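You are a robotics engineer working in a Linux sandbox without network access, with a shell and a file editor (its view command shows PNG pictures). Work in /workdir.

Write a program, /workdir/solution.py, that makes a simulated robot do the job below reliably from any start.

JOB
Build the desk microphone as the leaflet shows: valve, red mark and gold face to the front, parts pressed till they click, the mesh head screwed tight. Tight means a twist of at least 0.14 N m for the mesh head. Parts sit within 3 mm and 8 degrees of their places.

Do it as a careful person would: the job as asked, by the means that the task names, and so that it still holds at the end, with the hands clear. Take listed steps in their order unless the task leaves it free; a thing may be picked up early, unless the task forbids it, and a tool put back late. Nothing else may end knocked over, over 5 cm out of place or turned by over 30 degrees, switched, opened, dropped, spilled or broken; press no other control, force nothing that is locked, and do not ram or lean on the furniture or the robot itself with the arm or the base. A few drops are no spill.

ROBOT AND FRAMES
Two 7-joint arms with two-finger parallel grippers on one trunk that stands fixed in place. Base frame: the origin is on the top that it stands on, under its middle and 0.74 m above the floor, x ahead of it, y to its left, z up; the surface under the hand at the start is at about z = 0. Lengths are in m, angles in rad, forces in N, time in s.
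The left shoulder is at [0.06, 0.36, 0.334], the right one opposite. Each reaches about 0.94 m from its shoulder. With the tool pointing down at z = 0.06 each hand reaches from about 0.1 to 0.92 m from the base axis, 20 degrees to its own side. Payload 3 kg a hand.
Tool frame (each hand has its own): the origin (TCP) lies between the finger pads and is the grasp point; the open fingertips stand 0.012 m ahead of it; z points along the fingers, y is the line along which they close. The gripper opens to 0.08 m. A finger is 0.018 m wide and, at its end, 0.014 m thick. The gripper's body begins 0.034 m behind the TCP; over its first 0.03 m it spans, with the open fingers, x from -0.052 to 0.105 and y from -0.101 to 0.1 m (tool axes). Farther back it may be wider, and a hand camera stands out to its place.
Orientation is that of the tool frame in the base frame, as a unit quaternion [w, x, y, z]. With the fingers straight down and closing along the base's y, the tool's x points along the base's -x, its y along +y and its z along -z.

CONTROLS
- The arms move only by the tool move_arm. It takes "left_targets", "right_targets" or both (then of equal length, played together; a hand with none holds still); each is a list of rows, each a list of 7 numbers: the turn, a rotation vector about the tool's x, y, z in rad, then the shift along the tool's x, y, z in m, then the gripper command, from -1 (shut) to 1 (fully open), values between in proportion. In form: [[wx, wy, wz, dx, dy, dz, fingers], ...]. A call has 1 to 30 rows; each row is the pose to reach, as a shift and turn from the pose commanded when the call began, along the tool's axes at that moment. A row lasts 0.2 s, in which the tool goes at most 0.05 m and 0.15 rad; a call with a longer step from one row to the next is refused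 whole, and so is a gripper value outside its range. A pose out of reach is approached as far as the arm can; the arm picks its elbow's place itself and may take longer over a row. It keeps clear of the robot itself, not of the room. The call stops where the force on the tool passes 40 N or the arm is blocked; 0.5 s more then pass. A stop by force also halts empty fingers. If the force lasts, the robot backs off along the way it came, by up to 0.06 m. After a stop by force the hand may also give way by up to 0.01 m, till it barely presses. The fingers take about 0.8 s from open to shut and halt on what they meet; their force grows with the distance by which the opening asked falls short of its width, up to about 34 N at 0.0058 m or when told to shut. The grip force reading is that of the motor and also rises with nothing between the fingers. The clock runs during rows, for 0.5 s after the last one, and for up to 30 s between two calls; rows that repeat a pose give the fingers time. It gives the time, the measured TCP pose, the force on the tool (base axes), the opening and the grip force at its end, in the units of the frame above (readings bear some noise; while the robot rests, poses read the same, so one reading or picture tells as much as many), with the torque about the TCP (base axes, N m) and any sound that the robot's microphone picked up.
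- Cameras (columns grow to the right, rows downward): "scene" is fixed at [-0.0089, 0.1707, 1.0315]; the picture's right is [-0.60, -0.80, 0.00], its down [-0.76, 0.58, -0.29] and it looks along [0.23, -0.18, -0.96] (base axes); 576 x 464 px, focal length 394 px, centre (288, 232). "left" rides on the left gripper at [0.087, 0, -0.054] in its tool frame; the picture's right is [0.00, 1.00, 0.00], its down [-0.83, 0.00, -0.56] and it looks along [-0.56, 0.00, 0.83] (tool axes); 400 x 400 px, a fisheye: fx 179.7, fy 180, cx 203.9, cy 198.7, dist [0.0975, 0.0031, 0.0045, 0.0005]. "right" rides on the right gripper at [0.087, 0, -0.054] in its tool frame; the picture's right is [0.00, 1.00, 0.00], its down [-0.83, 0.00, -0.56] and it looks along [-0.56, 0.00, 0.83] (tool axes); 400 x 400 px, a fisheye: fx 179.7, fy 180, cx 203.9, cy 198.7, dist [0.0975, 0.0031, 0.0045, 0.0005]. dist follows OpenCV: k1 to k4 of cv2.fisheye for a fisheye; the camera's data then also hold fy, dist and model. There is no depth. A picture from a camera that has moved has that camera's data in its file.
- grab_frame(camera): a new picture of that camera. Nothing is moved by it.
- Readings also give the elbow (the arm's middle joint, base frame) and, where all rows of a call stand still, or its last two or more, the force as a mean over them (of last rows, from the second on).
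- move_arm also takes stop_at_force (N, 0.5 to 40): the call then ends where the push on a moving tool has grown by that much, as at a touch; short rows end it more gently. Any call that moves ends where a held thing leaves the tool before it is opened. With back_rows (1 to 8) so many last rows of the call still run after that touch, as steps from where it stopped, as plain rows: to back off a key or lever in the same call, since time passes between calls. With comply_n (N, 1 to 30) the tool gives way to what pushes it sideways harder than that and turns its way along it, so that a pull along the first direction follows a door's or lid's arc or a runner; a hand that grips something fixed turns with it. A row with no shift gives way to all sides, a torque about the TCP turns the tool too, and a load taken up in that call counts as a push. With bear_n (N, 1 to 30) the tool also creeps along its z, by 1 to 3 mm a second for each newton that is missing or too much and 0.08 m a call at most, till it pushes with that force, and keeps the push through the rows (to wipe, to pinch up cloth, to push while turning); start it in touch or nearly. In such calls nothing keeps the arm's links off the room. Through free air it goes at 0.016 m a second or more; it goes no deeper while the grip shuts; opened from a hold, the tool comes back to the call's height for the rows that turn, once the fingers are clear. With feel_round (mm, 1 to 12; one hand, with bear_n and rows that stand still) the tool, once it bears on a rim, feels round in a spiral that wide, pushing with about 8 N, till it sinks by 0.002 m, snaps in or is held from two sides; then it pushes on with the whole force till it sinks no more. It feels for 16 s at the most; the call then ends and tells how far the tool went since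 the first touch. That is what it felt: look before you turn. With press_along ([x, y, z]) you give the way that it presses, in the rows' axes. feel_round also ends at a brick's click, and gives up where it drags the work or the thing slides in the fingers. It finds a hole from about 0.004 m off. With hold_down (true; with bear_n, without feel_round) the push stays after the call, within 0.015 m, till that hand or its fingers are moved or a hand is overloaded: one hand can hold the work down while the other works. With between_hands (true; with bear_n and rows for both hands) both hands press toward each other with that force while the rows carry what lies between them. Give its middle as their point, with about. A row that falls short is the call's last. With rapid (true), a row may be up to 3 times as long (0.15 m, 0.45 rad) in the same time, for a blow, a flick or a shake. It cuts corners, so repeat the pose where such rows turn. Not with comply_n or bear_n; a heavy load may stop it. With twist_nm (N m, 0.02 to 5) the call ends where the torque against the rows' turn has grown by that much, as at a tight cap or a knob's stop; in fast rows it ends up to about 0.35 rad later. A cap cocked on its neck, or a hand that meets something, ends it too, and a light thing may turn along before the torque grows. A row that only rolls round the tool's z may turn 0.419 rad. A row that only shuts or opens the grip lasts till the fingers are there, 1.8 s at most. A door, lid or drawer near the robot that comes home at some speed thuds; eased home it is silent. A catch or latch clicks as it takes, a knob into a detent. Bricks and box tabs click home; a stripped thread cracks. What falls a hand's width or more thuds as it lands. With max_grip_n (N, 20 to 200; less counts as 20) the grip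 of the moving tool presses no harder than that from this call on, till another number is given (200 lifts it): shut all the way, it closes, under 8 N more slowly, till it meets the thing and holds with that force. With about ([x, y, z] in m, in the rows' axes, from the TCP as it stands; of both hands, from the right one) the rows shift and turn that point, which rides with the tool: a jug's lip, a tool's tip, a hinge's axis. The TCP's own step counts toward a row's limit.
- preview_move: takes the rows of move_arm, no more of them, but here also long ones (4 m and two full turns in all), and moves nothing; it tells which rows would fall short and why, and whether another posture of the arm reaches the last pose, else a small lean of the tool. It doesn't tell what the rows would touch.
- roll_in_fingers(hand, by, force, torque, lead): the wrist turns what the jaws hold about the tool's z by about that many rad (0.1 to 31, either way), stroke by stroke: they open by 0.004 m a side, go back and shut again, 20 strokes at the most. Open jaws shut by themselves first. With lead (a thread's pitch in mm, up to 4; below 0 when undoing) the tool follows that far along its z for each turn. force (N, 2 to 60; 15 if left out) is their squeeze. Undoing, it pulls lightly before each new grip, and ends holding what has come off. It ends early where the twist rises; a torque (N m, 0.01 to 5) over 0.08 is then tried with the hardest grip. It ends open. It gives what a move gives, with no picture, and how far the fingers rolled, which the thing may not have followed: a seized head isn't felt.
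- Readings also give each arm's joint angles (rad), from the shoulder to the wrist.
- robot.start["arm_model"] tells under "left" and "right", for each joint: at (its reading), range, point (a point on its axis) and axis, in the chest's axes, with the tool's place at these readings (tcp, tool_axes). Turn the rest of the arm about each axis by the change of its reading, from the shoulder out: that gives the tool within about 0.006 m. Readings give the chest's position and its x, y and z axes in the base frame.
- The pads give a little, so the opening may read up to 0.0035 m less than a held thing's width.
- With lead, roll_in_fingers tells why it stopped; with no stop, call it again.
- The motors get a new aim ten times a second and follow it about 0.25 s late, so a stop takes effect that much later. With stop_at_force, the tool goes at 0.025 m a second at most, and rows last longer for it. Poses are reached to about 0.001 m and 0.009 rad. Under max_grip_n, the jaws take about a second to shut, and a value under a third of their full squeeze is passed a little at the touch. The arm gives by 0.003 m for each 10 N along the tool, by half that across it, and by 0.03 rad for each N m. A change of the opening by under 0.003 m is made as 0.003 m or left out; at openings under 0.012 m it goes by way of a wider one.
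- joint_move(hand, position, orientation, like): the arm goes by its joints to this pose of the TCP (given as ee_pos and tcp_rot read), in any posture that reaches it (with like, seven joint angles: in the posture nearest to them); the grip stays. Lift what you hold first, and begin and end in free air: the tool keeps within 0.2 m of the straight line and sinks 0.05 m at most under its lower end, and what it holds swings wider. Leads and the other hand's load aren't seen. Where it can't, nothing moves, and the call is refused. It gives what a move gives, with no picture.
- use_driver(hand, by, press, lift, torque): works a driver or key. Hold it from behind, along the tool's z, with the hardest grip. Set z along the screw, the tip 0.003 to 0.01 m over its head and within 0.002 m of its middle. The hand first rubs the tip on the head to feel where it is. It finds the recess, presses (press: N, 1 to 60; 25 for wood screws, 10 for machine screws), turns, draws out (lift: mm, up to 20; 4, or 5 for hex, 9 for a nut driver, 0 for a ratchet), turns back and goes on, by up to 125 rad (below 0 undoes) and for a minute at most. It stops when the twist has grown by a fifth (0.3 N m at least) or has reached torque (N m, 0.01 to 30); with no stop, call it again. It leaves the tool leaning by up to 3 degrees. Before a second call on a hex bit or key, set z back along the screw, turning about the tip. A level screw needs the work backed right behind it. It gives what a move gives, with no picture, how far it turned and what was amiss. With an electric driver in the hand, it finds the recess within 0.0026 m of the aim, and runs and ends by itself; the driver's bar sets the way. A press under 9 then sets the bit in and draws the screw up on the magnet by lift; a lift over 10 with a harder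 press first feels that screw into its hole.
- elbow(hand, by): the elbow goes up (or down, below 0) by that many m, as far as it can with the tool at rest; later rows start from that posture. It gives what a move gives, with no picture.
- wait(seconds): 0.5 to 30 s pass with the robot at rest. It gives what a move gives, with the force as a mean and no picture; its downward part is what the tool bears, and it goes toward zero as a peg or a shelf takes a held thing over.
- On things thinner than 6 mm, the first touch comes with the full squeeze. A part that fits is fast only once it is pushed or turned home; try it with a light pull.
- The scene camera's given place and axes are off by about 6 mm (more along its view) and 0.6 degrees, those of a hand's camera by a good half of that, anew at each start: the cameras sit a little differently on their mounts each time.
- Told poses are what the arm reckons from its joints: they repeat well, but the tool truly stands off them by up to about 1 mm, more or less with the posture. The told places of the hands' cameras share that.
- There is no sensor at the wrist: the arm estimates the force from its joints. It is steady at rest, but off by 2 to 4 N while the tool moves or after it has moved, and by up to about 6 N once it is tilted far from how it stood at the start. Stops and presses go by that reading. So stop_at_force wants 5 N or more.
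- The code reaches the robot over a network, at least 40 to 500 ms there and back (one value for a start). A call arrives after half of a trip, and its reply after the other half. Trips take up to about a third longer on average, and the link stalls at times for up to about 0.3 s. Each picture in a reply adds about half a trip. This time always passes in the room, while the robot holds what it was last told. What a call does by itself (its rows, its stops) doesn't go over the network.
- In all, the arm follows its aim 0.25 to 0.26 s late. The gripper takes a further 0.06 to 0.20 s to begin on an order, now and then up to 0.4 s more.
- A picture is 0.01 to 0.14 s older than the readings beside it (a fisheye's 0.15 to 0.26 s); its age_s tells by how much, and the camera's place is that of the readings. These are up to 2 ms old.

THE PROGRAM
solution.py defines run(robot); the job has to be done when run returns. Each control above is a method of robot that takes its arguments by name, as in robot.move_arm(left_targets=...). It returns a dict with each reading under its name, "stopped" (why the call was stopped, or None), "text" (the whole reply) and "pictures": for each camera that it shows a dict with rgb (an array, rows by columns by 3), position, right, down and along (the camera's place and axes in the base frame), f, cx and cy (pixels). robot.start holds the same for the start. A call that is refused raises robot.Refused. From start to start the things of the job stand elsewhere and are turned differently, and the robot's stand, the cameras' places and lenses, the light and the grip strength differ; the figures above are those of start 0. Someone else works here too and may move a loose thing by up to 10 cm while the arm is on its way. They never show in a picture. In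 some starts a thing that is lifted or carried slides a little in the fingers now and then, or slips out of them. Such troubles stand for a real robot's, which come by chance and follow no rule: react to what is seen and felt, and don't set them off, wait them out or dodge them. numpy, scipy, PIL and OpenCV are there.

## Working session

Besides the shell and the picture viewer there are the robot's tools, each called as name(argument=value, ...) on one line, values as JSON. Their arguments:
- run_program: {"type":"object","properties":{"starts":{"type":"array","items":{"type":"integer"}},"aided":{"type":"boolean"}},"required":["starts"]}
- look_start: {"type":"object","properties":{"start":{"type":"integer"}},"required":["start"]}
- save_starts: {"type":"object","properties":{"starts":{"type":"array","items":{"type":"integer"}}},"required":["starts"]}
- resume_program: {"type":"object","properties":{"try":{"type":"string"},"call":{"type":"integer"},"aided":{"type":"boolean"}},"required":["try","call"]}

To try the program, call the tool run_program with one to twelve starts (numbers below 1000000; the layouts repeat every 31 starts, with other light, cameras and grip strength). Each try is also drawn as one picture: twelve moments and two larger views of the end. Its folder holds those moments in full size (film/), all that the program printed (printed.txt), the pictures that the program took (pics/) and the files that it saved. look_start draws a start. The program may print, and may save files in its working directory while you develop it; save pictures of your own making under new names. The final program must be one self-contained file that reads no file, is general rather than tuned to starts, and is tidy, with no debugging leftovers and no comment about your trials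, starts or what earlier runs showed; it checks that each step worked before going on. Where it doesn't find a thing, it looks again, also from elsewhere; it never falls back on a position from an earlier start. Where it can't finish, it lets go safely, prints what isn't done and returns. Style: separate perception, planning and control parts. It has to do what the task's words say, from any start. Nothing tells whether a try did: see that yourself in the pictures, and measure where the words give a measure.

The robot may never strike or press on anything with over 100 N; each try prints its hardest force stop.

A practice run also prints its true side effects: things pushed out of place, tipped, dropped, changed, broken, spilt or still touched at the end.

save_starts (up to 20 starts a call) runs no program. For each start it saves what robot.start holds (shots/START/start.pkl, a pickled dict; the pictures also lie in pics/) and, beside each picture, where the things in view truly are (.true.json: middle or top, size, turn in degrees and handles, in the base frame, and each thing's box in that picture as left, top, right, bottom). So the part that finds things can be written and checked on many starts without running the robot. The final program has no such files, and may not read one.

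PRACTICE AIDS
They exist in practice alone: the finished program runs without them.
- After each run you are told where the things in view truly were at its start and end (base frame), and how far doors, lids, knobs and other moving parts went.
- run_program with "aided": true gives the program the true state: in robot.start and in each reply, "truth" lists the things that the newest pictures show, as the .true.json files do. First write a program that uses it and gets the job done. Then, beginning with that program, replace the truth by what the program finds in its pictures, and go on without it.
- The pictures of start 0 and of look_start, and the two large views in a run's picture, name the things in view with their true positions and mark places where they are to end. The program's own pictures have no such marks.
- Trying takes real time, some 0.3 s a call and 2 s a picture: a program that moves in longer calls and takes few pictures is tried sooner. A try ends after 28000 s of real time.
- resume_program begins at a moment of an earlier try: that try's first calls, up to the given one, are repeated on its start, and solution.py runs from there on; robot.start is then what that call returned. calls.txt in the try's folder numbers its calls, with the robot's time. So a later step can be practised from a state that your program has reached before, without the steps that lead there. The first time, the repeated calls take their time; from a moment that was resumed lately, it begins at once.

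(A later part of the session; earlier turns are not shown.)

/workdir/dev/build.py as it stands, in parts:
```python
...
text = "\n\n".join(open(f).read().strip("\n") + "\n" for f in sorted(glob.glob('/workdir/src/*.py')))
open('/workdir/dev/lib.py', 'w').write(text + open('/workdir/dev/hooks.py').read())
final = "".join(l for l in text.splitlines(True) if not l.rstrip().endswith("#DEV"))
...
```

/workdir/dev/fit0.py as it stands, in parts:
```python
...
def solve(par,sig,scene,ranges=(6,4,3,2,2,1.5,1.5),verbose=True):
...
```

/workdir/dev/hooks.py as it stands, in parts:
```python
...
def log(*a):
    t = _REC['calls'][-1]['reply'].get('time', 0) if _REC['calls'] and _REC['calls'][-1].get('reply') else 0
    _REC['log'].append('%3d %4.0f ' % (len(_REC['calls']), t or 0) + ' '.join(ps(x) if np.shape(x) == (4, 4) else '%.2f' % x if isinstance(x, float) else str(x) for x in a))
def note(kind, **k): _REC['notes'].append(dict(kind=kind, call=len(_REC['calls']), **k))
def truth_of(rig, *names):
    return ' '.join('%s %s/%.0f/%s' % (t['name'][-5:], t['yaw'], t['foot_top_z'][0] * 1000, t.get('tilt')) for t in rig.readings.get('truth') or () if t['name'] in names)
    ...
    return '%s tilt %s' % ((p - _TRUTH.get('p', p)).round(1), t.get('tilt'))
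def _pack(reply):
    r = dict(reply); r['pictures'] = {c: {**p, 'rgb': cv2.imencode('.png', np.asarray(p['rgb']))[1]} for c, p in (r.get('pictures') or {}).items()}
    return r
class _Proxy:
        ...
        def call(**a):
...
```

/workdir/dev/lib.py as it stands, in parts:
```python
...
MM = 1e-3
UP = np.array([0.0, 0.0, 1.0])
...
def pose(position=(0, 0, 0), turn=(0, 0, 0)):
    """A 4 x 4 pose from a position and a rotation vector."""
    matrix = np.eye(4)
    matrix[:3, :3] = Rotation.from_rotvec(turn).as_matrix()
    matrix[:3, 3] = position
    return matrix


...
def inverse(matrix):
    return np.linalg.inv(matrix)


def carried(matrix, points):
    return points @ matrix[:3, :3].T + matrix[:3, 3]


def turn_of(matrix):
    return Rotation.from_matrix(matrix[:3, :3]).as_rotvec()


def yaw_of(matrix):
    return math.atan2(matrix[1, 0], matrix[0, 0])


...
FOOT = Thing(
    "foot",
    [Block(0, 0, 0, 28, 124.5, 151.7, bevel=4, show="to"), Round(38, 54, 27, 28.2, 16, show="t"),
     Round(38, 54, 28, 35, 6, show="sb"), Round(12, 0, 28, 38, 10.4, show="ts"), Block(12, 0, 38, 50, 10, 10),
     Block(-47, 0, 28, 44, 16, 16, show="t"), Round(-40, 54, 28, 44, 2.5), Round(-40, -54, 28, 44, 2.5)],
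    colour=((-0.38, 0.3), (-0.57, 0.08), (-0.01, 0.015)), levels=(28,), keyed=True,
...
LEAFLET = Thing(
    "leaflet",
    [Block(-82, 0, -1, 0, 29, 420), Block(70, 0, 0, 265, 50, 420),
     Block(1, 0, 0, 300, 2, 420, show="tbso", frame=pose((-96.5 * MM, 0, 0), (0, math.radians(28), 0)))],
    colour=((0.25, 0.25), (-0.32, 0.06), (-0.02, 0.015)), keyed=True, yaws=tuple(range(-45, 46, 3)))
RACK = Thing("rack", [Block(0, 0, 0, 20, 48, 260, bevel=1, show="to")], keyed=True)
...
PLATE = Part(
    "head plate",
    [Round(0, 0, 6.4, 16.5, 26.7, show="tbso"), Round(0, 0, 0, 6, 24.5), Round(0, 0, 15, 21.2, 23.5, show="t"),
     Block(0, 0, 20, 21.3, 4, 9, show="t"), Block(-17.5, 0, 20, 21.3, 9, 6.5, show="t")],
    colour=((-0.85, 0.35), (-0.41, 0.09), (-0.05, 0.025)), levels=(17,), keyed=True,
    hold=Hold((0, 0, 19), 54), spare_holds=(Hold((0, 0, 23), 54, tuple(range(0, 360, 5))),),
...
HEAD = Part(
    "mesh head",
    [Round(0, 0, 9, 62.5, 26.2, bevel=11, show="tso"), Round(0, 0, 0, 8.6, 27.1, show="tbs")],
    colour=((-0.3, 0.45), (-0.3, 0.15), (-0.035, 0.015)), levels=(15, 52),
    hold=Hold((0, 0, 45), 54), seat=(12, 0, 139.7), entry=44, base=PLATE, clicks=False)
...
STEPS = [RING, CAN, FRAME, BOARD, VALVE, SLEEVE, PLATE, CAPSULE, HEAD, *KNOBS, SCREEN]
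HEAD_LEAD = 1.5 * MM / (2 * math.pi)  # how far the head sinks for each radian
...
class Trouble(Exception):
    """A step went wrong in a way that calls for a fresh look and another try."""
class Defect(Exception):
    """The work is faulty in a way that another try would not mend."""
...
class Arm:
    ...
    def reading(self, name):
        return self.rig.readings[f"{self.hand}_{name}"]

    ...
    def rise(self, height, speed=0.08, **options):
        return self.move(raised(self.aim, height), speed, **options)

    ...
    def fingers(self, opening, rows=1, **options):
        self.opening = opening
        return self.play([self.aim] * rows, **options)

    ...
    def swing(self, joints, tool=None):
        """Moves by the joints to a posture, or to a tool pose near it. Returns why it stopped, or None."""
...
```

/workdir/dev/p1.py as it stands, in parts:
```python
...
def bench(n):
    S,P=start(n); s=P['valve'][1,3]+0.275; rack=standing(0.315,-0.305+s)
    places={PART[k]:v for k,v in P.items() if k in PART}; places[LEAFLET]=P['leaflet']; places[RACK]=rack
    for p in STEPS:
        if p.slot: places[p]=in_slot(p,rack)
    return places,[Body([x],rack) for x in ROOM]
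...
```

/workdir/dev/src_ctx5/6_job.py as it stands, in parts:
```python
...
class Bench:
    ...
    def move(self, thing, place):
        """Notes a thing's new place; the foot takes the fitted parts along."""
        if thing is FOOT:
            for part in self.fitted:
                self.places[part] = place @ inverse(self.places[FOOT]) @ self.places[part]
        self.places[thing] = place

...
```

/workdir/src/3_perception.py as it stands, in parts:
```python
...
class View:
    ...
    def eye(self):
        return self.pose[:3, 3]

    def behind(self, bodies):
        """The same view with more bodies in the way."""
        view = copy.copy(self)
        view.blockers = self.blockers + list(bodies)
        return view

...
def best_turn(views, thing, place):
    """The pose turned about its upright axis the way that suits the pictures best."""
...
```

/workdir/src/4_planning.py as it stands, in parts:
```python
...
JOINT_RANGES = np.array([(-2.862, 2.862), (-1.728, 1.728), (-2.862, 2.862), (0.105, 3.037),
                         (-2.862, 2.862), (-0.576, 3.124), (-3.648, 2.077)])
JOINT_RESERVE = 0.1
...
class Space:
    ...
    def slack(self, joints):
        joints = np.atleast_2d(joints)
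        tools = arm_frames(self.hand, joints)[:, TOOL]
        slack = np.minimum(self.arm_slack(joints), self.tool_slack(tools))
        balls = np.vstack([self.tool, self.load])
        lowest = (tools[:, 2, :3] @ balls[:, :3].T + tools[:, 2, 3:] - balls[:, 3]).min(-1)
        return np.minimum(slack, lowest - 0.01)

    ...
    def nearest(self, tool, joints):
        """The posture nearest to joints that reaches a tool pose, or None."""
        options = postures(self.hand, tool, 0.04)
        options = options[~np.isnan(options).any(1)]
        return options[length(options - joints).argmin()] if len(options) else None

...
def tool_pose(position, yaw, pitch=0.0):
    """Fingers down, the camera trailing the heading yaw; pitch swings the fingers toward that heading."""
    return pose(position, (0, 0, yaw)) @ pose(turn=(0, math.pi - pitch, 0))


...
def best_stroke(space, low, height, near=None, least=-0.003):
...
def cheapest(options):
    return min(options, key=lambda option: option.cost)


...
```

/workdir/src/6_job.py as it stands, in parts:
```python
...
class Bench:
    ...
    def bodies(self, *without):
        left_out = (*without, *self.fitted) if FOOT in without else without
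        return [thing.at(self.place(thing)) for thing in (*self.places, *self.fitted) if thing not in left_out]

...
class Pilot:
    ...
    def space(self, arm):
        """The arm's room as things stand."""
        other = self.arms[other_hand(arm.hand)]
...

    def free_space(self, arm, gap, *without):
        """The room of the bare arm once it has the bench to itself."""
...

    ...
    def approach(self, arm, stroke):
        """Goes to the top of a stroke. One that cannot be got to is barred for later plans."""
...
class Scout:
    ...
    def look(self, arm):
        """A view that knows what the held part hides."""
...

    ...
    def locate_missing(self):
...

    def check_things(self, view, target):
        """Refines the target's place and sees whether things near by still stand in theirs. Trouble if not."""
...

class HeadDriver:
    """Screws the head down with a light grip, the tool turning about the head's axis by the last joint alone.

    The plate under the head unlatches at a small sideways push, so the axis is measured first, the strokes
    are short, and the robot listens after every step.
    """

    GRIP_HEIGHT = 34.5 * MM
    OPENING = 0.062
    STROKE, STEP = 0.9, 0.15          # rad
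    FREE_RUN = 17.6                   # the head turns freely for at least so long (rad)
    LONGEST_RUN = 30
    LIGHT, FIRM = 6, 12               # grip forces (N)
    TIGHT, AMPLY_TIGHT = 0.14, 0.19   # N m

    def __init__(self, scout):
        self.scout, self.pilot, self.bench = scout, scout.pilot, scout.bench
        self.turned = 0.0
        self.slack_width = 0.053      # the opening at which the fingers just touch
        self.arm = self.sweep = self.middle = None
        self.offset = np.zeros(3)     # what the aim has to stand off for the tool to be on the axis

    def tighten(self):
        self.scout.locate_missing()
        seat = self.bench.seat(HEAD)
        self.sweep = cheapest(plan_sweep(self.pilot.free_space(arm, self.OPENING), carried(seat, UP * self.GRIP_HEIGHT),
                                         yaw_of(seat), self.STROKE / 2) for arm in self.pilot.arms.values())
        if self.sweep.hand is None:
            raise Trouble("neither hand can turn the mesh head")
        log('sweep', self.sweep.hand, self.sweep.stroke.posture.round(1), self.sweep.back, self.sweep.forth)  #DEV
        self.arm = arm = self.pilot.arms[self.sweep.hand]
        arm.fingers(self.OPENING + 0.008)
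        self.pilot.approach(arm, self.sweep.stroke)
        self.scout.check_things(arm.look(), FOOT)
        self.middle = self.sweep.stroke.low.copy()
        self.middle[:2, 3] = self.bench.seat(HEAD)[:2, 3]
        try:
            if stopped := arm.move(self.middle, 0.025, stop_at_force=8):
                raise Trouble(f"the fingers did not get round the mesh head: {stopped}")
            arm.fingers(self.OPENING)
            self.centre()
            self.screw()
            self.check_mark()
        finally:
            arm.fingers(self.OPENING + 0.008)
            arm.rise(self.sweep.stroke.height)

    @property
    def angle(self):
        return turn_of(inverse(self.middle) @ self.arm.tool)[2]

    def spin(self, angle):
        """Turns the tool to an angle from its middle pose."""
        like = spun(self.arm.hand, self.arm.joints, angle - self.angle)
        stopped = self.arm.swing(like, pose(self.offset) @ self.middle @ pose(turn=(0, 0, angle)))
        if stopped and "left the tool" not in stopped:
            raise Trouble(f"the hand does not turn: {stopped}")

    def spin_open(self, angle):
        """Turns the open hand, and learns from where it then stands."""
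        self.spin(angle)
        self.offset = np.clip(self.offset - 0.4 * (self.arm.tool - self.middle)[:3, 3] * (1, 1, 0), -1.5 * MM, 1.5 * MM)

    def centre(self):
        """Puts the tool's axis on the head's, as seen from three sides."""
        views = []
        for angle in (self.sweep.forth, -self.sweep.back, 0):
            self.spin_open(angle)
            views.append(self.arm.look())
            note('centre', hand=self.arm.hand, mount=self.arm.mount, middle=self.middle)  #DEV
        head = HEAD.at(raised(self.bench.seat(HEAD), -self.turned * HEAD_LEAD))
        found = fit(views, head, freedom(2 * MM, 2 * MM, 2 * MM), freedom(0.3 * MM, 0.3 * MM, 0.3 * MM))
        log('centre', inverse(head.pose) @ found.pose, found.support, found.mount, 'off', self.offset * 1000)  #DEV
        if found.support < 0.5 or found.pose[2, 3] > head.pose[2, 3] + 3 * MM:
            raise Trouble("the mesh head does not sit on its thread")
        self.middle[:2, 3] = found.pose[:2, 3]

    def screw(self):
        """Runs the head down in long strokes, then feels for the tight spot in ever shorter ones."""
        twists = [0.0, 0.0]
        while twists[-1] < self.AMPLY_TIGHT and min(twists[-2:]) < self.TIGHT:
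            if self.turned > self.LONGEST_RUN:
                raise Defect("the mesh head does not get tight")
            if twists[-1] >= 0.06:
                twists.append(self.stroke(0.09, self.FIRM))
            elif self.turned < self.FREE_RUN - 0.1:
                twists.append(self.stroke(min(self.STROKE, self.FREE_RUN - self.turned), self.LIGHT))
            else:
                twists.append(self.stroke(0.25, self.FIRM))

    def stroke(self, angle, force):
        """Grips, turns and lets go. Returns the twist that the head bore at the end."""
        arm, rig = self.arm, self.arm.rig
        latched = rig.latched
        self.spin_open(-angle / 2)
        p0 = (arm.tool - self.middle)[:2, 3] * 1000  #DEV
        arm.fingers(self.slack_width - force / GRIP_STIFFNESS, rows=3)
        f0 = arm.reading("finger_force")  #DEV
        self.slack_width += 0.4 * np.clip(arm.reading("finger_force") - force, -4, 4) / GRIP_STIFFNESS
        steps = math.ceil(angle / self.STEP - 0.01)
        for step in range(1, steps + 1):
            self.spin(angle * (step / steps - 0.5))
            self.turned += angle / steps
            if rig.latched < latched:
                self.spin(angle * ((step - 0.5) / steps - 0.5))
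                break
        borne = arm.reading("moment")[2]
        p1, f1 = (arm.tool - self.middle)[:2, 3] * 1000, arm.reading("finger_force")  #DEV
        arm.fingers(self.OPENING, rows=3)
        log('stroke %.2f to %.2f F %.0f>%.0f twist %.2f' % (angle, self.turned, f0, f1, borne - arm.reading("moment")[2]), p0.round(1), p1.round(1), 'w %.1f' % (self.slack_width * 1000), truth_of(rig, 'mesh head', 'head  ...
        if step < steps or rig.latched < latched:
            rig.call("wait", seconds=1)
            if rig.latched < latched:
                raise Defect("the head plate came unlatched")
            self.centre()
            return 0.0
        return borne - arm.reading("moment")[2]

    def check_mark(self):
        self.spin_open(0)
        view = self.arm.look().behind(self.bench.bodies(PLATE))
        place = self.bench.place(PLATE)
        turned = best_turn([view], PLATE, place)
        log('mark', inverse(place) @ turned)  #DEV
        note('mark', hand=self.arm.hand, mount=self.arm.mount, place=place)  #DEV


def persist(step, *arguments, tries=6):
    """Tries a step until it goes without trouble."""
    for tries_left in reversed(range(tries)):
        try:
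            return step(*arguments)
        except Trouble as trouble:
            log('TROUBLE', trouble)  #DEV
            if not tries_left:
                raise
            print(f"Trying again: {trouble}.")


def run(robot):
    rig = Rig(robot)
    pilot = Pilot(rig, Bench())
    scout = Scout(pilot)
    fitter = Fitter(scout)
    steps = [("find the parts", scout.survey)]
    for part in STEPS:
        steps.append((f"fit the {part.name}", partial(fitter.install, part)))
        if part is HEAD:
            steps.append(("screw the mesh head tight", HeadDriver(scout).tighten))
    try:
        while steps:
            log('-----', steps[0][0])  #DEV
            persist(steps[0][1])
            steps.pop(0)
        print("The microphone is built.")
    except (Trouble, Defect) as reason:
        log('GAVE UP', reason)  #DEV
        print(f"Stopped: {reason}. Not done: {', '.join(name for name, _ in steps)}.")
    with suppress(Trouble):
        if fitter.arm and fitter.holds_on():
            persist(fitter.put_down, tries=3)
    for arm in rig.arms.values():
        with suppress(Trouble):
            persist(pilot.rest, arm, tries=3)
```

```bash
cd /workdir; dev/L 046_start103 120 | head -30; sed -n 1,140p src/4_planning.py
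```

```text
 0 0 tool in seat [0.2 0.3 34.5] [0. 180. -0.]
 1 532 pre [0.3 0.5 34.3] [0.825 0.006 -0.6] [-0.16, 0.03, -0.01] F 0.10 plate -106.0/120/0
 3 534 grip [0.4 0.3 34.3] [0.925 -0.381 -0.5] [-0.13, 0.04, -0.06] F 9.60 plate -106.0/120/0
 6 536 (0, 1) 1.2 [0.3 0.4 34.3] [2.094 -4.107 0.7] [-0.23, 0.08, -0.08] F 9.60 plate -106.0/120/0
 9 538 ~ move_arm heard: pop
 9 538 (0, 1) 2.4 [0.4 2.4 34.] [1.437 -0.765 -0.1] [-0.11, -0.03, 0.04] F 9.90 plate -106.0/120/0
 10 539 back [0.5 0.4 34.1] [0.403 1.24 0.3] [-0.04, 0.1, 0.01] F 9.80 plate -106.0/120/0
 11 540 ~ move_arm heard: snap
 11 540 open [0.5 0.4 34.1] [0.553 0.659 0.3] [-0.07, 0.12, 0.01] F 0.10 plate -106.0/120/0
 14 543 grip [0.2 0. 34.7] [0.537 2.721 1.] [-0.08, -0.03, 0.11] F 10.20 plate -106.0/120/0
 17 546 (0, -1) 1.2 [0.1 -0.1 34.7] [1.933 4.114 0.8] [-0.09, -0.04, 0.11] F 10.00 plate -106.0/120/0
 20 548 (0, -1) 2.4 [0.3 -0.2 34.7] [0.589 8.518 1.] [-0.09, -0.1, 0.06] F 9.80 plate -106.0/120/0
 23 550 (0, -1) 3.6 [0. -1.3 35.2] [1.21 9.711 1.4] [-0.01, -0.01, -0.06] F 9.60 plate -106.0/120/1
 26 552 ~ move_arm heard: pop
 26 552 (0, -1) 4.8 [-0. -2.6 35.6] [0.355 7.425 2.5] [0.18, 0.07, -0.14] F 9.70 plate -105.0/121/2
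 27 554 back [0.3 -0.3 34.8] [0.662 -0.965 1.4] [-0.35, -0.14, -0.15] F 9.30 plate -105.0/121/1
 28 555 open [0.3 -0.2 34.7] [0.466 -0.603 0.8] [-0.3, -0.15, -0.15] F 0.00 plate -105.0/121/0
 31 559 ~ move_arm STOP 3 (right hand): 
 32 561 bear 11 [0.4 0.7 74.5] [-0.934 -1.584 10.9] [-0.33, -0.06, -0.05] F 1.50 plate -105.0/121/0
 33 562 bear 15 [0.4 0.6 74.5] [-0.887 -1.365 13.3] [-0.36, -0.03, -0.05] F 1.00 plate -105.0/121/0
 34 564 bear 18 [0.5 0.6 74.4] [-1.314 -2.508 17.9] [-0.42, -0.01, -0.05] F 1.30 plate -105.0/121/0
 35 566 bear 21 [0.1 1. 73.2] [-2.976 -4.074 20.8] [-0.32, 0.09, -0.04] F 0.90 plate -105.0/120/0
 36 567 bear 24 [0.1 1. 73.2] [-3.378 -5.314 23.7] [-0.35, 0.09, -0.03] F 0.30 plate -105.0/120/0
 40 573 real 37 s, cpu 1 s
# ======================================================================================
# Planning
# ======================================================================================

# The right arm as (offset, rise, twist) for each joint; the left arm is its mirror image.
LINKS = ((0, 0.333, 0), (0, 0, -90), (0, 0.316, 90), (0.0825, 0, 90),
         (-0.0825, 0.384, -90), (0, 0, 90), (0.088, 0, 90))
JOINT_SIGNS = np.array([1, 1, 1, -1, 1, -1, 1])
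JOINT_ZEROS = np.array([0, 0, 0, 0, 0, math.pi, math.pi / 4])
JOINT_RANGES = np.array([(-2.862, 2.862), (-1.728, 1.728), (-2.862, 2.862), (0.105, 3.037),
                         (-2.862, 2.862), (-0.576, 3.124), (-3.648, 2.077)])
JOINT_RESERVE = 0.1
ARM_BASE = pose((0.06, -0.36, 0.001))
FLANGE_TO_TOOL = pose((0, 0, 0.207), (0, 0, 0.75 * math.pi))
MIRROR = np.diag([1.0, -1.0, 1.0, 1.0])
TOOL = 8  # index of the tool among an arm's frames

# Balls (x, y, z, radius) that fill each link, in its frame.
LINK_BALLS = (
    ((0, 0, 50, 72), (-80, 0, 40, 70), (0, 0, 100, 62)),
    ((0, -70, 0, 60), (0, -30, 0, 60), (0, -20, -60, 60), (0, 0, -120, 58), (0, 0, -170, 56)),
    ((0, 0, 30, 60), (0, 0, 70, 60), (0, -60, 20, 60), (0, -120, 0, 58), (0, -170, 0, 56)),
    ((0, 0, -60, 55), (0, 0, -100, 57), (40, 20, -30, 55), (82, 60, 0, 52), (82, 20, 0, 55)),
    ((0, 0, 20, 55), (0, 0, 60, 52), (-40, 30, 20, 55), (-82, 95, 0, 57), (-82, 60, 0, 55)),
    ((0, 40, 0, 50), (0, 80, 0, 50), (0, 0, -220, 57), (0, 40, -180, 45), (0, 70, -140, 35),
     (0, 85, -100, 33), (0, 90, -60, 35)),
    ((0, 0, 10, 50), (45, 0, 0, 45), (88, 35, 0, 47), (88, -10, 0, 47)),
    ((0, 0, 75, 46), (30, 30, 80, 25), (50, 50, 85, 20)),
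)
GRIPPER_BALLS = (
    [(x, y, -46, 12) for x in (-9, 9) for y in range(-90, 91, 18)]
    + [(0, y, -76, 25) for y in (-77, -55, 55, 77)] + [(0, y, -80, 30) for y in (-26, 0, 26)]
    + [(-41, y, z, 12) for y in (-11, 11) for z in (-50, -68)]
    + [(88, 0, -58, 20), (62, 0, -72, 8), (44, 0, -79, 8)]
)

REST_POSTURE = np.array([0.6, -0.35, -0.6, 1.55, 0.0, 1.7, 0.0])  # high above the bench
EASY_POSTURE = np.array([0.9, 0.0, 0.0, 2.3, 0.0, 0.8, 0.0])
POSTURE_WEIGHTS = np.array([0.5, 0.5, 0.7, 0.1, 0.7, 0.2, 0.15])
AMPLE = 0.02  # more slack than this is no better
FAR = 0.04


def other_hand(hand):
    return HANDS[1 - HANDS.index(hand)]


def link_pose(index, angle):
    offset, rise, twist = LINKS[index]
    ct, st = math.cos(math.radians(twist)), math.sin(math.radians(twist))
    c, s, one = np.cos(angle), np.sin(angle), np.ones_like(angle)
    rows = ((c, -s, 0 * one, offset * one), (s * ct, c * ct, -st * one, -rise * st * one),
            (s * st, c * st, ct * one, rise * ct * one), (0 * one, 0 * one, 0 * one, one))
    return np.stack([np.stack(row, -1) for row in rows], -2)


def arm_frames(hand, joints):
    """Poses of the base, the seven links and the tool, for one posture or many."""
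    angles = np.asarray(joints) * JOINT_SIGNS + JOINT_ZEROS
    frames = [np.broadcast_to(ARM_BASE, angles.shape[:-1] + (4, 4))]
    for index in range(7):
        frames.append(frames[-1] @ link_pose(index, angles[..., index]))
    frames = np.stack(frames + [frames[-1] @ FLANGE_TO_TOOL], -3)
    if hand == "left":
        frames = MIRROR @ frames
        frames[..., TOOL, :, :] = frames[..., TOOL, :, :] @ MIRROR
    return frames


def postures(hand, tool, step=0.12):
    """Postures that reach a tool pose, on four branches for each angle of the last joint.

    The order is the same for every pose; rows that are out of reach hold NaN.
    """
    tool = MIRROR @ tool @ MIRROR if hand == "left" else tool
    low, high = JOINT_RANGES[:, 0] + JOINT_RESERVE, JOINT_RANGES[:, 1] - JOINT_RESERVE
    q7 = np.arange(low[6] + 0.01, high[6], step) + JOINT_ZEROS[6]
    wrist = tool @ inverse(FLANGE_TO_TOOL) @ inverse(link_pose(6, q7))
    shoulder = ARM_BASE[:3, 3] + UP * LINKS[0][1]
    span = np.einsum("nji,nj->ni", wrist[:, :3, :3], shoulder - wrist[:, :3, 3])
    bend, upper, fore = LINKS[3][0], LINKS[2][1], LINKS[4][1]
    first, second = math.hypot(upper, bend), math.hypot(fore, bend)
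    found = []
    with np.errstate(invalid="ignore"):
        q4 = (-math.atan2(bend, upper) - math.atan2(bend, fore)
              - np.arccos((length(span) ** 2 - first ** 2 - second ** 2) / (2 * first * second)))
        across = bend - bend * np.cos(q4) - upper * np.sin(q4)
        along = bend * np.sin(q4) - upper * np.cos(q4) - fore
        roll = np.arcsin(span[:, 2] / across)
        for q5 in (roll, math.pi - roll):
            q6 = np.arctan2(along, across * np.cos(q5)) - np.arctan2(span[:, 1], span[:, 0])
            lower = link_pose(3, q4) @ link_pose(4, q5) @ link_pose(5, q6)
            turn = wrist[:, :3, :3] @ lower[:, :3, :3].transpose(0, 2, 1)
            for sign in (1, -1):
                q1 = np.arctan2(sign * turn[:, 1, 2], sign * turn[:, 0, 2])
                q3 = np.arctan2(sign * turn[:, 2, 1], -sign * turn[:, 2, 0])
                found.append(np.stack([q1, sign * np.arccos(turn[:, 2, 2]), q3, q4, q5, q6, q7], 1))
    middle = JOINT_RANGES.mean(1)
    joints = middle + wrapped((np.vstack(found) - JOINT_ZEROS) * JOINT_SIGNS - middle)
    joints[~((joints > low) & (joints < high)).all(1)] = np.nan
    return joints


def tool_balls(gap):
    """Balls (in metres) that fill the gripper, opened by gap."""
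    side = gap / 2 / MM
    fingers = [(x, sign * (side + out), z, radius) for sign in (1, -1) for x, out, z, radius in
               ((-2, 7, 5, 7), (2, 7, 5, 7), (0, 8, -7, 9), (0, 14, -20, 11), (0, 14, -31, 12))]
    return np.array(GRIPPER_BALLS + fingers) * MM


def filling_balls(body):
    """Balls that fill a body's solids roughly, in the axes that its pose is given in."""
    balls = []
    for solid in body.solids:
        half = solid.extent
        radius = max(min(half), 3 * MM)
        steps = [np.linspace(-1, 1, math.ceil(max(h - radius, 0) / radius * 1.5) + 1) * max(h - radius, 0)
                 for h in half]
        centres = np.stack(np.meshgrid(*steps), -1).reshape(-1, 3)
        centres = centres[solid.distance(carried(solid.pose, centres)) < -0.8 * min(min(half), radius)]
        balls.append(np.column_stack([carried(body.pose @ solid.pose, centres), np.full(len(centres), radius)]))
    return np.vstack(balls)


ARM_BALLS = np.array([ball for balls in LINK_BALLS for ball in balls]) * MM
BALL_LINKS = np.array([link for link, balls in enumerate(LINK_BALLS) for _ in balls])


def arm_centres(frames):
    local = np.column_stack([ARM_BALLS[:, :3], np.ones(len(ARM_BALLS))])
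    return np.einsum("...kij,kj->...ki", frames[..., BALL_LINKS, :3, :], local)


def gap_between(centres, radii, other_centres, other_radii):
    """The least distance between two sets of balls, for each posture."""
    other_centres = np.broadcast_to(other_centres, centres.shape[:-2] + other_centres.shape[-2:])
    square = ((centres ** 2).sum(-1)[..., None] + (other_centres ** 2).sum(-1)[..., None, :]
              - 2 * centres @ np.swapaxes(other_centres, -1, -2))
    return (np.sqrt(np.maximum(square, 0)) - radii[:, None] - other_radii).min((-1, -2))
```

```bash
cd /workdir; sed -n 140,425p src/4_planning.py
```

```text
    return (np.sqrt(np.maximum(square, 0)) - radii[:, None] - other_radii).min((-1, -2))


class Space:
    """What one arm has to keep clear of. Slack is the distance left beyond the safety margins."""

    def __init__(self, hand, obstacles, other_joints, gap, load=None, barred=()):
        self.hand, self.obstacles = hand, obstacles
        self.barred = barred  # tool poses that the robot would not go to
        self.bounds = np.array([body.bounds() for body in obstacles])
        self.tool = tool_balls(gap)
        self.load = np.zeros((0, 4)) if load is None else filling_balls(load)
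        frames = arm_frames(other_hand(hand), other_joints)
        other_tool = tool_balls(0.08)[::3]
        self.other_centres = np.vstack([arm_centres(frames), carried(frames[TOOL], other_tool[:, :3])])
        self.other_radii = np.concatenate([ARM_BALLS[:, 3], other_tool[:, 3] + 0.01])

    def distance(self, centres, radii):
        """The balls' least distance from the obstacles, for each posture; far ones are left out."""
        least = np.full(centres.shape[:-2], FAR)
        low, high = (centres - radii[:, None]).min((0, 1)), (centres + radii[:, None]).max((0, 1))
        near = length(np.maximum(np.maximum(self.bounds[:, 0] - high, low - self.bounds[:, 1]), 0)) < FAR
        for index in np.flatnonzero(near):
            least = np.minimum(least, (self.obstacles[index].distance(centres) - radii).min(-1))
        return least

    def tool_slack(self, tools):
        """Slack of the gripper and its load alone, for tool poses."""
        balls = np.vstack([self.tool, self.load])
        centres = np.einsum("nij,kj->nki", tools[:, :3, :3], balls[:, :3]) + tools[:, None, :3, 3]
        radii, body, own = balls[:, 3], slice(len(GRIPPER_BALLS)), slice(len(self.tool))
        return np.min([self.distance(centres, radii) - 0.003,
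                       (centres[:, body, 2] - radii[body]).min(-1) - 0.004,
                       (MAST.distance(centres) - radii).min(-1) - 0.004,
                       (MAST_BRACKET.distance(centres) - radii).min(-1) + 0.001,
                       (ARM_GUARDS.distance(centres[:, own]) - radii[own]).min(-1) - 0.002], 0)

    def bars(self, tool):
        return any(length((tool - barred)[:3, 3]) < 0.03 and length(turn_of(tool @ inverse(barred))) < 0.12
                   for barred in self.barred)

    def arm_slack(self, joints):
        """Slack of the links against the room, and of the whole arm against the robot."""
        frames = arm_frames(self.hand, joints)
        centres, radii = arm_centres(frames), ARM_BALLS[:, 3]
        tools, balls = frames[:, TOOL], np.vstack([self.tool, self.load])
        gripper = np.einsum("nij,kj->nki", tools[:, :3, :3], balls[:, :3]) + tools[:, None, :3, 3]
        moving, outer, inner, fore = BALL_LINKS >= 3, BALL_LINKS >= 5, BALL_LINKS <= 2, BALL_LINKS == 5
        return np.min([
            self.distance(centres[:, moving], radii[moving]) - 0.015,
            (centres[:, moving, 2] - radii[moving]).min(-1) - 0.02,
            (MAST.distance(centres[:, moving]) - radii[moving]).min(-1) - 0.008,
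            (MAST_BRACKET.distance(centres[:, moving]) - radii[moving]).min(-1) - 0.004,
            (ARM_GUARDS.distance(centres[:, outer]) - radii[outer]).min(-1) - 0.002,
            gap_between(centres[:, moving], radii[moving], self.other_centres, self.other_radii) - 0.012,
            gap_between(gripper, balls[:, 3], self.other_centres, self.other_radii) - 0.012,
            gap_between(centres[:, outer], radii[outer], centres[:, inner], radii[inner]) - 0.012,
            gap_between(gripper, balls[:, 3], centres[:, inner], radii[inner]) - 0.012,
            gap_between(gripper, balls[:, 3], centres[:, fore], radii[fore]) - 0.002], 0)

    def slack(self, joints):
        joints = np.atleast_2d(joints)
        tools = arm_frames(self.hand, joints)[:, TOOL]
        slack = np.minimum(self.arm_slack(joints), self.tool_slack(tools))
        balls = np.vstack([self.tool, self.load])
        lowest = (tools[:, 2, :3] @ balls[:, :3].T + tools[:, 2, 3:] - balls[:, 3]).min(-1)
        return np.minimum(slack, lowest - 0.01)

    def stroke(self, tools, near=None):
        """The best posture to begin a straight move through tool poses: (cost, slack, posture)."""
        joints = np.stack([postures(self.hand, tool) for tool in tools])
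        smooth = np.abs(np.diff(joints, axis=0)).max((0, 2), initial=0) < 0.5
        joints = joints[:, smooth & ~np.isnan(joints).any((0, 2))]
        if not joints.shape[1]:
            return math.inf, -math.inf, None
        slack = self.arm_slack(joints.reshape(-1, 7)).reshape(joints.shape[:2]).min(0)
        reserve = np.minimum(joints - JOINT_RANGES[:, 0], JOINT_RANGES[:, 1] - joints).min((0, 2))
        cost = (slack_cost(slack) + 0.25 * np.abs(joints[0] - EASY_POSTURE) @ POSTURE_WEIGHTS
                + 2 * np.maximum(0.35 - reserve, 0))
        if near is not None:
            cost += 0.1 * np.abs(joints[0] - near).sum(1)
        best = cost.argmin()
        return cost[best], slack[best], joints[0, best]

    def passable(self, start, goal, least):
        count = max(2, math.ceil(np.abs(goal - start).max() / 0.03))
        line = start + np.linspace(0, 1, count + 1)[:, None] * (goal - start)
        from_ends = np.minimum(np.abs(line - start).max(1), np.abs(line - goal).max(1))
        return bool((self.slack(line) >= least + np.minimum(0.04 * from_ends, 0.008)).all())

    def route(self, start, goal):
        """Postures that lead from start to goal by straight joint moves, or None."""
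        if self.slack(start)[0] < -0.006:
            return self.route_from_above(start, goal)
        least = min(0.0, *self.slack([start, goal])) - 0.001
        if self.passable(start, goal, least):
            return [goal]
        random = np.random.default_rng(0)
        trees = [[(start, None)], [(goal, None)]]
        low, high = JOINT_RANGES[:, 0] + JOINT_RESERVE, JOINT_RANGES[:, 1] - JOINT_RESERVE
        for attempt in range(400):
            grown, facing = trees[attempt % 2], trees[1 - attempt % 2]
            if attempt < 16:
                root = grown[0][0]
                aim = self.nearest(raised(arm_frames(self.hand, root)[TOOL], 0.04 * (1 + attempt // 2)), root)
            else:
                aim = grown[random.integers(len(grown))][0] + random.normal(0, random.uniform(0.1, 0.6), 7)
            if aim is None or self.slack(aim := np.clip(aim, low, high))[0] < 0.005:
                continue
            parent = min(grown, key=lambda node: length(node[0] - aim))
            if not self.passable(parent[0], aim, least):
                continue
            grown.append((aim, parent))
            for partner in sorted(facing, key=lambda node: length(node[0] - aim))[:2]:
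                if self.passable(aim, partner[0], least):
                    ends = (grown[-1], partner) if attempt % 2 == 0 else (partner, grown[-1])
                    return self.shortened(lineage(ends[0])[::-1] + lineage(ends[1]), least)[1:]
        return None

    def route_from_above(self, start, goal):
        """A route that first rises straight out of what may stand around the tool."""
        tool, rise = arm_frames(self.hand, start)[TOOL], [start]
        for height in np.arange(0.02, 0.25, 0.02):
            if (posture := self.nearest(raised(tool, height), rise[-1])) is None:
                break
            rise.append(posture)
            if self.slack(posture)[0] >= 0:
                onward = self.route(posture, goal)
                return onward and rise[1:] + onward
        return None

    def nearest(self, tool, joints):
        """The posture nearest to joints that reaches a tool pose, or None."""
        options = postures(self.hand, tool, 0.04)
        options = options[~np.isnan(options).any(1)]
        return options[length(options - joints).argmin()] if len(options) else None

    def shortened(self, path, least):
        short = [0]
        while short[-1] < len(path) - 1:
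            here = short[-1]
            short.append(next((k for k in range(len(path) - 1, here + 1, -1)
                               if self.passable(path[here], path[k], least)), here + 1))
        return [path[k] for k in short]


def lineage(node):
    return [node[0]] + (lineage(node[1]) if node[1] else [])


def slack_cost(slack):
    shortfall = np.maximum(AMPLE - slack, 0) / AMPLE
    return 2 * shortfall ** 2 + np.where(slack < 0, 10 * shortfall, 0)


def direct_legs(hand, start, goal):
    """Splits a straight joint move into legs on which the tool stays near its own straight line."""
    share = np.linspace(0, 1, 13)[:, None]
    track = arm_frames(hand, start + share * (goal - start))[:, TOOL, :3, 3]
    bow = length(track - track[0] - share * (track[-1] - track[0])).max()
    sag = min(track[0, 2], track[-1, 2]) - track[:, 2].min()
    if bow < 0.12 and sag < 0.03:
        return [goal]
    middle = (start + goal) / 2
    return direct_legs(hand, start, middle) + direct_legs(hand, middle, goal)


def tool_pose(position, yaw, pitch=0.0):
    """Fingers down, the camera trailing the heading yaw; pitch swings the fingers toward that heading."""
    return pose(position, (0, 0, yaw)) @ pose(turn=(0, math.pi - pitch, 0))


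def look_pose(target, distance, heading, tilt, ahead):
    """The tool pose from which the camera sees a target. Angles are in degrees.

    The line of sight has that heading and that tilt from straight down; it lies ahead of the fingers' direction.
    """
    heading, tilt, ahead = np.radians([heading, tilt, ahead])
    tool = tool_pose((0, 0, 0), heading, tilt - ahead)
    sight = tool_pose((0, 0, 0), heading, tilt)[:3, 2]
    return pose(target - distance * sight - carried(tool, CAMERA[:3, 3])) @ tool


PITCHES = np.radians([0, 10, -10, 20, -20, 30, -30, -40, 40, -50, -55])
LOOK_HEIGHT = 0.105     # at this height the fingers pass over every loose part
HOVER = 0.025           # how far a carried part stays above what takes it
PARKING_SPOTS = [np.array([x, y]) for x in np.arange(0.18, 0.41, 0.02) for y in np.arange(-0.22, 0.25, 0.02)]


@dataclass
class Stroke:
    """A straight way down: from a posture at some height to the tool pose low."""
    low: np.ndarray
    height: float
    posture: np.ndarray = None
    cost: float = math.inf
    slack: float = -math.inf


def pick_opening(hold):
    return min(0.08, (hold.width + 16) * MM)


def release_opening(hold):
    return min(0.08, (hold.width + 10) * MM)


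def grip_pose(hold, heading, pitch):
    """The tool in the part's frame. A leaning finger is drawn back, so that its tip stays where it was."""
    dip = max(12 * math.cos(pitch) + 9 * abs(math.sin(pitch)) - 12, 0)
    back = pose(np.array([-6 * math.sin(pitch), 0, dip]) * MM)
    return pose(np.array(hold.point) * MM, (0, 0, math.radians(heading))) @ back @ tool_pose((0, 0, 0), 0, pitch)


def best_stroke(space, low, height, near=None, least=-0.003):
    tools = np.array([raised(low, height * share) for share in (1, 0.66, 0.33, 0)])
    tool_slack = space.tool_slack(tools).min()
    if tool_slack < least or space.bars(low):
        return Stroke(low, height)
    cost, arm_slack, posture = space.stroke(tools[[0, 3]] if height < 0.1 else tools, near)
    if arm_slack < least:
        return Stroke(low, height)
    return Stroke(low, height, posture, cost + float(slack_cost(tool_slack)), min(tool_slack, arm_slack))


def cheapest(options):
    return min(options, key=lambda option: option.cost)


@dataclass
class Transfer:
    """How a hand takes a part and where it sets it down."""
    hand: str = None
    hold: Hold = None
    take: Stroke = None
    target: np.ndarray = None
    cost: float = math.inf


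def plan_transfer(part, hold, source, target, spaces):
    """The best way to take a part at source and set it at target. spaces has a pair of spaces for each hand."""
    best = Transfer()
    for pitch, (source_space, target_space) in itertools.product(PITCHES, spaces):
        if (lean_cost := 3 * pitch ** 2) >= best.cost:
            continue
        grips = [grip_pose(hold, heading, pitch) for heading in hold.headings]
        rise = max(0.05, LOOK_HEIGHT - (source @ grips[0])[2, 3])
        takes = [best_stroke(source_space, source @ grip, rise) for grip in grips]
        if cheapest(takes).cost + lean_cost >= best.cost:
            continue
        sets = [best_stroke(target_space, target @ grip, part.entry * MM + HOVER) for grip in grips]
        for take, set_down in zip(takes, sets) if part.keyed else itertools.product(takes, sets):
            if take.cost + set_down.cost < best.cost:
                cost = take.cost + set_down.cost + lean_cost + 0.08 * np.abs(take.posture - set_down.posture).sum()
                best = cheapest([best, Transfer(source_space.hand, hold, take, target, cost)])
    return best


def plan_setting(part, held, target, space, near):
    """The best way down to target for a part that sits in the tool's frame at held."""
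    yaws = [0] if part.keyed else np.radians(ANY_SIDE)
    return cheapest(best_stroke(space, target @ standing(0, 0, yaw) @ inverse(held), part.entry * MM + HOVER,
                                near, least=-0.005) for yaw in yaws)


def probe_offsets(part):
    """Where to try a part that meets a rim, in its own axes: the board only has little play along its width."""
    if part is BOARD:
        return [np.array([x, y]) * MM for x in (0, 1.5, -1.5) for y in (0, 0.8, -0.8, 1.6, -1.6, 2.4, -2.4)]
    rings = [(radius, angle) for radius, step in ((0, 360), (1, 60), (2, 45)) for angle in range(0, 360, step)]
    return [carried(standing(0, 0, math.radians(angle)), np.array([radius * MM, 0, 0]))[:2] for radius, angle in rings]


def parking_spots(obstacles, count):
    """The places on the bench that have the most room around them."""
    points = np.column_stack([PARKING_SPOTS, np.full(len(PARKING_SPOTS), 0.01)])
    room = np.min([body.distance(points) for body in [*obstacles, MAST, ARM_GUARDS]], 0)
    spots = []
    for index in np.argsort(-room):
        if room[index] > 0.05 and all(length(points[index, :2] - spot) > 0.05 for spot in spots):
            spots.append(points[index, :2])
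    return spots[:count]


@dataclass
class Sweep:
```

```bash
cd /workdir; cp -r src dev/src_ctx7; python - <<'EOF'
import re
p='src/6_job.py'; s=open(p).read()
a=s.index('class HeadDriver:'); b=s.index('def persist(')
new='''class HeadDriver:
    """Screws the head down, stroke by stroke.

    The plate under the head unlatches at a sideways push of a few newtons. So the fingers first feel for the
    head's axis, close in two stages and only when they stand on it, and the robot listens after every step.
    """

    GRIP_HEIGHT = 34.5 * MM
    WIDE, NARROW = 0.07, 0.0575       # openings for coming down, and between grips
    STEP = 0.16                       # rad
    FREE_RUN, LONGEST_RUN = 18.0, 30  # the head turns freely for at least and at most so long (rad)
    TIGHT = 0.19                      # N m, with a margin for the noise of the reading
    GIVE = 0.3 * MM                   # of finger and microphone, for each newton that the grip's motor feels

    def __init__(self, scout):
        self.scout, self.pilot, self.bench = scout, scout.pilot, scout.bench
        self.turned = 0.0
        self.arm = self.span = None
        self.origin = None            # the tool on the head's axis, turned as it is for a grip
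        self.width = None             # the opening at which both fingers just touch

    def tighten(self):
        self.scout.locate_missing()
        seat = self.bench.seat(HEAD)
        sweep = cheapest(plan_sweep(self.pilot.free_space(arm, self.WIDE), carried(seat, UP * self.GRIP_HEIGHT),
                                    yaw_of(seat)) for arm in self.pilot.arms.values())
        if sweep.hand is None:
            raise Trouble("neither hand can turn the mesh head")
        log('sweep', sweep.hand, sweep.stroke.posture.round(1), sweep.span, inverse(seat) @ sweep.stroke.low)  #DEV
        self.arm = arm = self.pilot.arms[sweep.hand]
        arm.fingers(self.WIDE)
        self.pilot.approach(arm, sweep.stroke)
        self.scout.check_things(arm.look(), FOOT)
        self.origin, self.span = sweep.stroke.low.copy(), sweep.span
        self.origin[:2, 3] = self.bench.seat(HEAD)[:2, 3]
        try:
            if stopped := arm.move(self.origin, 0.025, stop_at_force=8):
                raise Trouble(f"the fingers did not get round the mesh head: {stopped}")
            self.feel_axis()
            self.screw()
            self.check_mark()
        finally:
            arm.fingers(self.WIDE)
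            arm.rise(sweep.stroke.height)

    def tool_at(self, angle, aside=0.0, down=0.0):
        return self.origin @ pose(turn=(0, 0, angle)) @ pose((aside, 0, down))

    def spin(self, angle, **offsets):
        """Turns the tool about the head's axis by the last joint alone."""
        turn = angle - turn_of(inverse(self.origin) @ self.arm.tool)[2]
        stopped = self.arm.swing(spun(self.arm.hand, self.arm.joints, turn), self.tool_at(angle, **offsets))
        if stopped and "left the tool" not in stopped:
            raise Trouble(f"the hand does not turn: {stopped}")

    def touch(self, angle, side):
        """Moves the open hand sideways till a finger meets the head. Returns how far off the axis that was."""
        arm, start = self.arm, self.tool_at(angle)
        for shift in np.arange(0.5, 7, 0.5) * MM:
            arm.move(start @ pose((0, side * shift, 0)), 0.01)
            if (push := arm.reading("finger_force")) > 0.6:
                reached = (inverse(start) @ arm.tool)[1, 3]
                log('   touch %.1f %.1f F %.1f' % (shift * 1000, reached * 1000, push))  #DEV
                arm.move(start, 0.01)
                return reached - side * push * self.GIVE
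        raise Trouble("the fingers do not feel the mesh head")

    def feel_axis(self):
        """Finds the head's axis and width by touching it from four sides."""
        directions, middles = [], []
        self.spin(self.span)
        self.arm.fingers(self.NARROW + 4 * MM)
        self.arm.fingers(self.NARROW)
        for angle in (self.span, 0):
            self.spin(angle)
            ends = [self.touch(angle, side) for side in (1, -1)]
            directions.append(self.tool_at(angle)[:2, 1])
            middles.append(np.mean(ends))
            self.width = self.NARROW - (ends[0] - ends[1])
            log('   felt', np.array(ends) * 1000, 'width %.1f gap %.1f' % (self.width * 1000, self.arm.gap * 1000))  #DEV
        self.origin[:2, 3] += np.linalg.solve(directions, middles)
        log('axis', np.linalg.solve(directions, middles) * 1000)  #DEV

    def screw(self):
        """Runs the head down in long strokes, then feels for the tight spot in short ones."""
        twists = [0.0, 0.0]
        while np.mean(twists[-2:]) < self.TIGHT or min(twists[-2:]) < 0.8 * self.TIGHT:
            if self.turned > self.LONGEST_RUN:
                raise Defect("the mesh head does not get tight")
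            angle = np.clip(self.FREE_RUN - self.turned, 0.2, self.span)
            twists.append(self.stroke(0.05 if twists[-1] >= self.TIGHT else 0.1 if twists[-1] >= 0.08 else angle))

    def line_up(self):
        """Turns the open hand back for a grip, and nudges it till the head is midway between the fingers."""
        arm = self.arm
        self.spin(0)
        for _ in range(8):
            error = (inverse(self.origin) @ arm.tool)[1, 3]
            if abs(error) < 0.35 * MM:
                return
            log('   nudge %.1f' % (error * 1000))  #DEV
            arm.move(arm.aim @ pose((0, -0.8 * error, 0)), 0.01)
        raise Trouble("the hand does not settle on the mesh head's axis")

    def stroke(self, angle):
        """Grips, turns and lets go. Returns the twist that the head bore at the end."""
        arm, rig = self.arm, self.arm.rig
        latched = rig.latched
        self.line_up()
        p0 = (inverse(self.origin) @ arm.tool)[:2, 3] * 1000; track = []  #DEV
        arm.fingers(self.width + 1.2 * MM, rows=3)
        f0 = arm.reading("finger_force")  #DEV
        arm.fingers(self.width - 1.9 * MM, rows=2)
        aside = (inverse(self.origin) @ arm.tool)[0, 3]
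        p1 = (inverse(self.origin) @ arm.tool)[:2, 3] * 1000  #DEV
        reached, step = 0.0, angle / math.ceil(angle / self.STEP - 0.01)
        while reached < angle - step / 2 and rig.latched == latched:
            reached += step if rig.latched == latched else -step / 2
            TURN(self, reached, aside=aside, down=0.6 * MM + reached * HEAD_LEAD)
            track.append((inverse(self.tool_at(reached, aside)) @ arm.tool)[:2, 3] * 1000)  #DEV
        if reached and rig.latched < latched:
            reached -= step
            self.spin(reached + step / 2, aside=aside, down=1.5 * MM)
        self.turned += reached
        borne = arm.reading("moment")[2]
        f1 = arm.reading("finger_force")  #DEV
        popped = rig.latched < latched
        arm.fingers(self.NARROW, rows=3)
        log('stroke %.2f to %.2f F %.0f>%.0f twist %.2f' % (angle, self.turned, f0, f1, borne - arm.reading("moment")[2]), p0.round(1), p1.round(1), *((np.mean(track, 0).round(2), np.std(track, 0).round(2), np.abs(track).max().round(1)) if track else ()), truth_of(rig, 'mesh head', 'head plate'))  #DEV
        if popped:
            rig.call("wait", seconds=1)
            if rig.latched < latched:
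                raise Defect("the head plate came unlatched")
            self.feel_axis()
            return 0.0
        return borne - arm.reading("moment")[2]

    def check_mark(self):
        self.spin(0)
        view = self.arm.look().behind(self.bench.bodies(PLATE))
        place = self.bench.place(PLATE)
        turned = best_turn([view], PLATE, place)
        log('mark', inverse(place) @ turned)  #DEV
        note('mark', hand=self.arm.hand, mount=self.arm.mount, place=place)  #DEV


def TURN(self, angle, **offsets):  #DEV
    if int(self.turned / 1.5) % 2: self.arm.move(self.tool_at(angle, **offsets), 0.01)  #DEV
    else: self.spin(angle, **offsets)  #DEV


'''
s=s[:a]+new+s[b:]
s=s.replace("""            log('-----', steps[0][0])  #DEV
""","""            log('-----', steps[0][0]); note_state(rig, pilot.bench, steps[0][0])  #DEV
""")
s=s.replace("""    try:
        while steps:""","""    restore_state(rig, pilot.bench, steps)  #DEV
    try:
        while steps:""")
s=s.replace("reached += step if rig.latched == latched else -step / 2","reached += step")
open(p,'w').write(s)

p='src/4_planning.py'; s=open(p).read()
a=s.index('@dataclass\nclass Sweep:')
s=s[:a]+'''@dataclass
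class Sweep:
    """A way down with the tool upright, and how far the last joint may turn the tool on from there."""
    hand: str = None
    stroke: Stroke = None
    span: float = 0.0
    cost: float = math.inf


def spun(hand, joints, angle):
    """The posture with the tool turned about its z by the last joint alone."""
    return joints + np.eye(7)[6] * (angle if hand == "right" else -angle)


def plan_sweep(space, point, front):
    """The best posture for turning something at a point, with the camera near the heading front."""
    angles, best = np.arange(17) * 0.1, Sweep()
    low, high = JOINT_RANGES[6] + (JOINT_RESERVE, -JOINT_RESERVE)
    for turn in np.radians(np.arange(-180, 180, 15)):
        stroke = best_stroke(space, tool_pose(point, front + turn), 0.045)
        if stroke.posture is None:
            continue
        joints = np.array([spun(space.hand, space.nearest(stroke.low, stroke.posture), angle) for angle in angles])
        free = (low < joints[:, 6]) & (joints[:, 6] < high) & (space.slack(joints) > -0.001)
        span = 0.1 * (np.argmin([*free, False]) - 1)
        if span >= 0.9:
            best = cheapest([best, Sweep(space.hand, stroke, span, stroke.cost + 0.5 * abs(turn) - 2 * span)])
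    return best
'''
open(p,'w').write(s)

p='dev/hooks.py'; s=open(p).read()
s=s.replace("def _pack(reply):",'''def note_state(rig, bench, step):
    note('state', step=step, places={t.name: p.tolist() for t, p in bench.places.items()}, fitted={t.name: p.tolist() for t, p in bench.fitted.items()},
         latched=rig.latched, arms={h: dict(mount=a.mount.tolist(), opening=a.opening) for h, a in rig.arms.items()})
def restore_state(rig, bench, steps):
    S = globals().get('STATE')
    if not S: return
    T = {t.name: t for t in [FOOT, RACK, LEAFLET, *STEPS]}
    bench.places.update({T[n]: np.array(p) for n, p in S['places'].items()}); bench.fitted.update({T[n]: np.array(p) for n, p in S['fitted'].items()})
    rig.latched = S['latched']
    for h, a in rig.arms.items(): a.mount, a.opening = np.array(S['arms'][h]['mount']), S['arms'][h]['opening']
    while steps[0][0] != S['step']: steps.pop(0)
    if S.get('count'): del steps[S['count']:]
def _pack(reply):''')
open(p,'w').write(s)
EOF
cat dev/build.py; grep -n "def in_slot" -A5 src/3_perception.py; for s in 100 102 103 104 105; do grep -- "----- screw" runs/045_start$s/log.txt; done
```

```text
"build.py [dev|final]: dev/lib.py always; solution.py with or without the development lines"
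import glob, sys
text = "\n\n".join(open(f).read().strip("\n") + "\n" for f in sorted(glob.glob('/workdir/src/*.py')))
open('/workdir/dev/lib.py', 'w').write(text + open('/workdir/dev/hooks.py').read())
final = "".join(l for l in text.splitlines(True) if not l.rstrip().endswith("#DEV"))
if sys.argv[1:] == ['final']:
    open('/workdir/solution.py', 'w').write(final)
elif sys.argv[1:] == ['dev']:
    open('/workdir/solution.py', 'w').write(text + open('/workdir/dev/hooks.py').read())
print(final.count("\n"), "lines")
270:def in_slot(part, rack):
271-    return rack @ pose(np.array(part.slot) * MM)
272-
273-
274-def search_rack(views, others):
275-    """Finds the rack by the green board in it. Returns the best fit of the two with the screen, or None."""
337    0 ----- screw the mesh head tight
337    0 ----- screw the mesh head tight
341    0 ----- screw the mesh head tight
515    0 ----- screw the mesh head tight
366    0 ----- screw the mesh head tight
```

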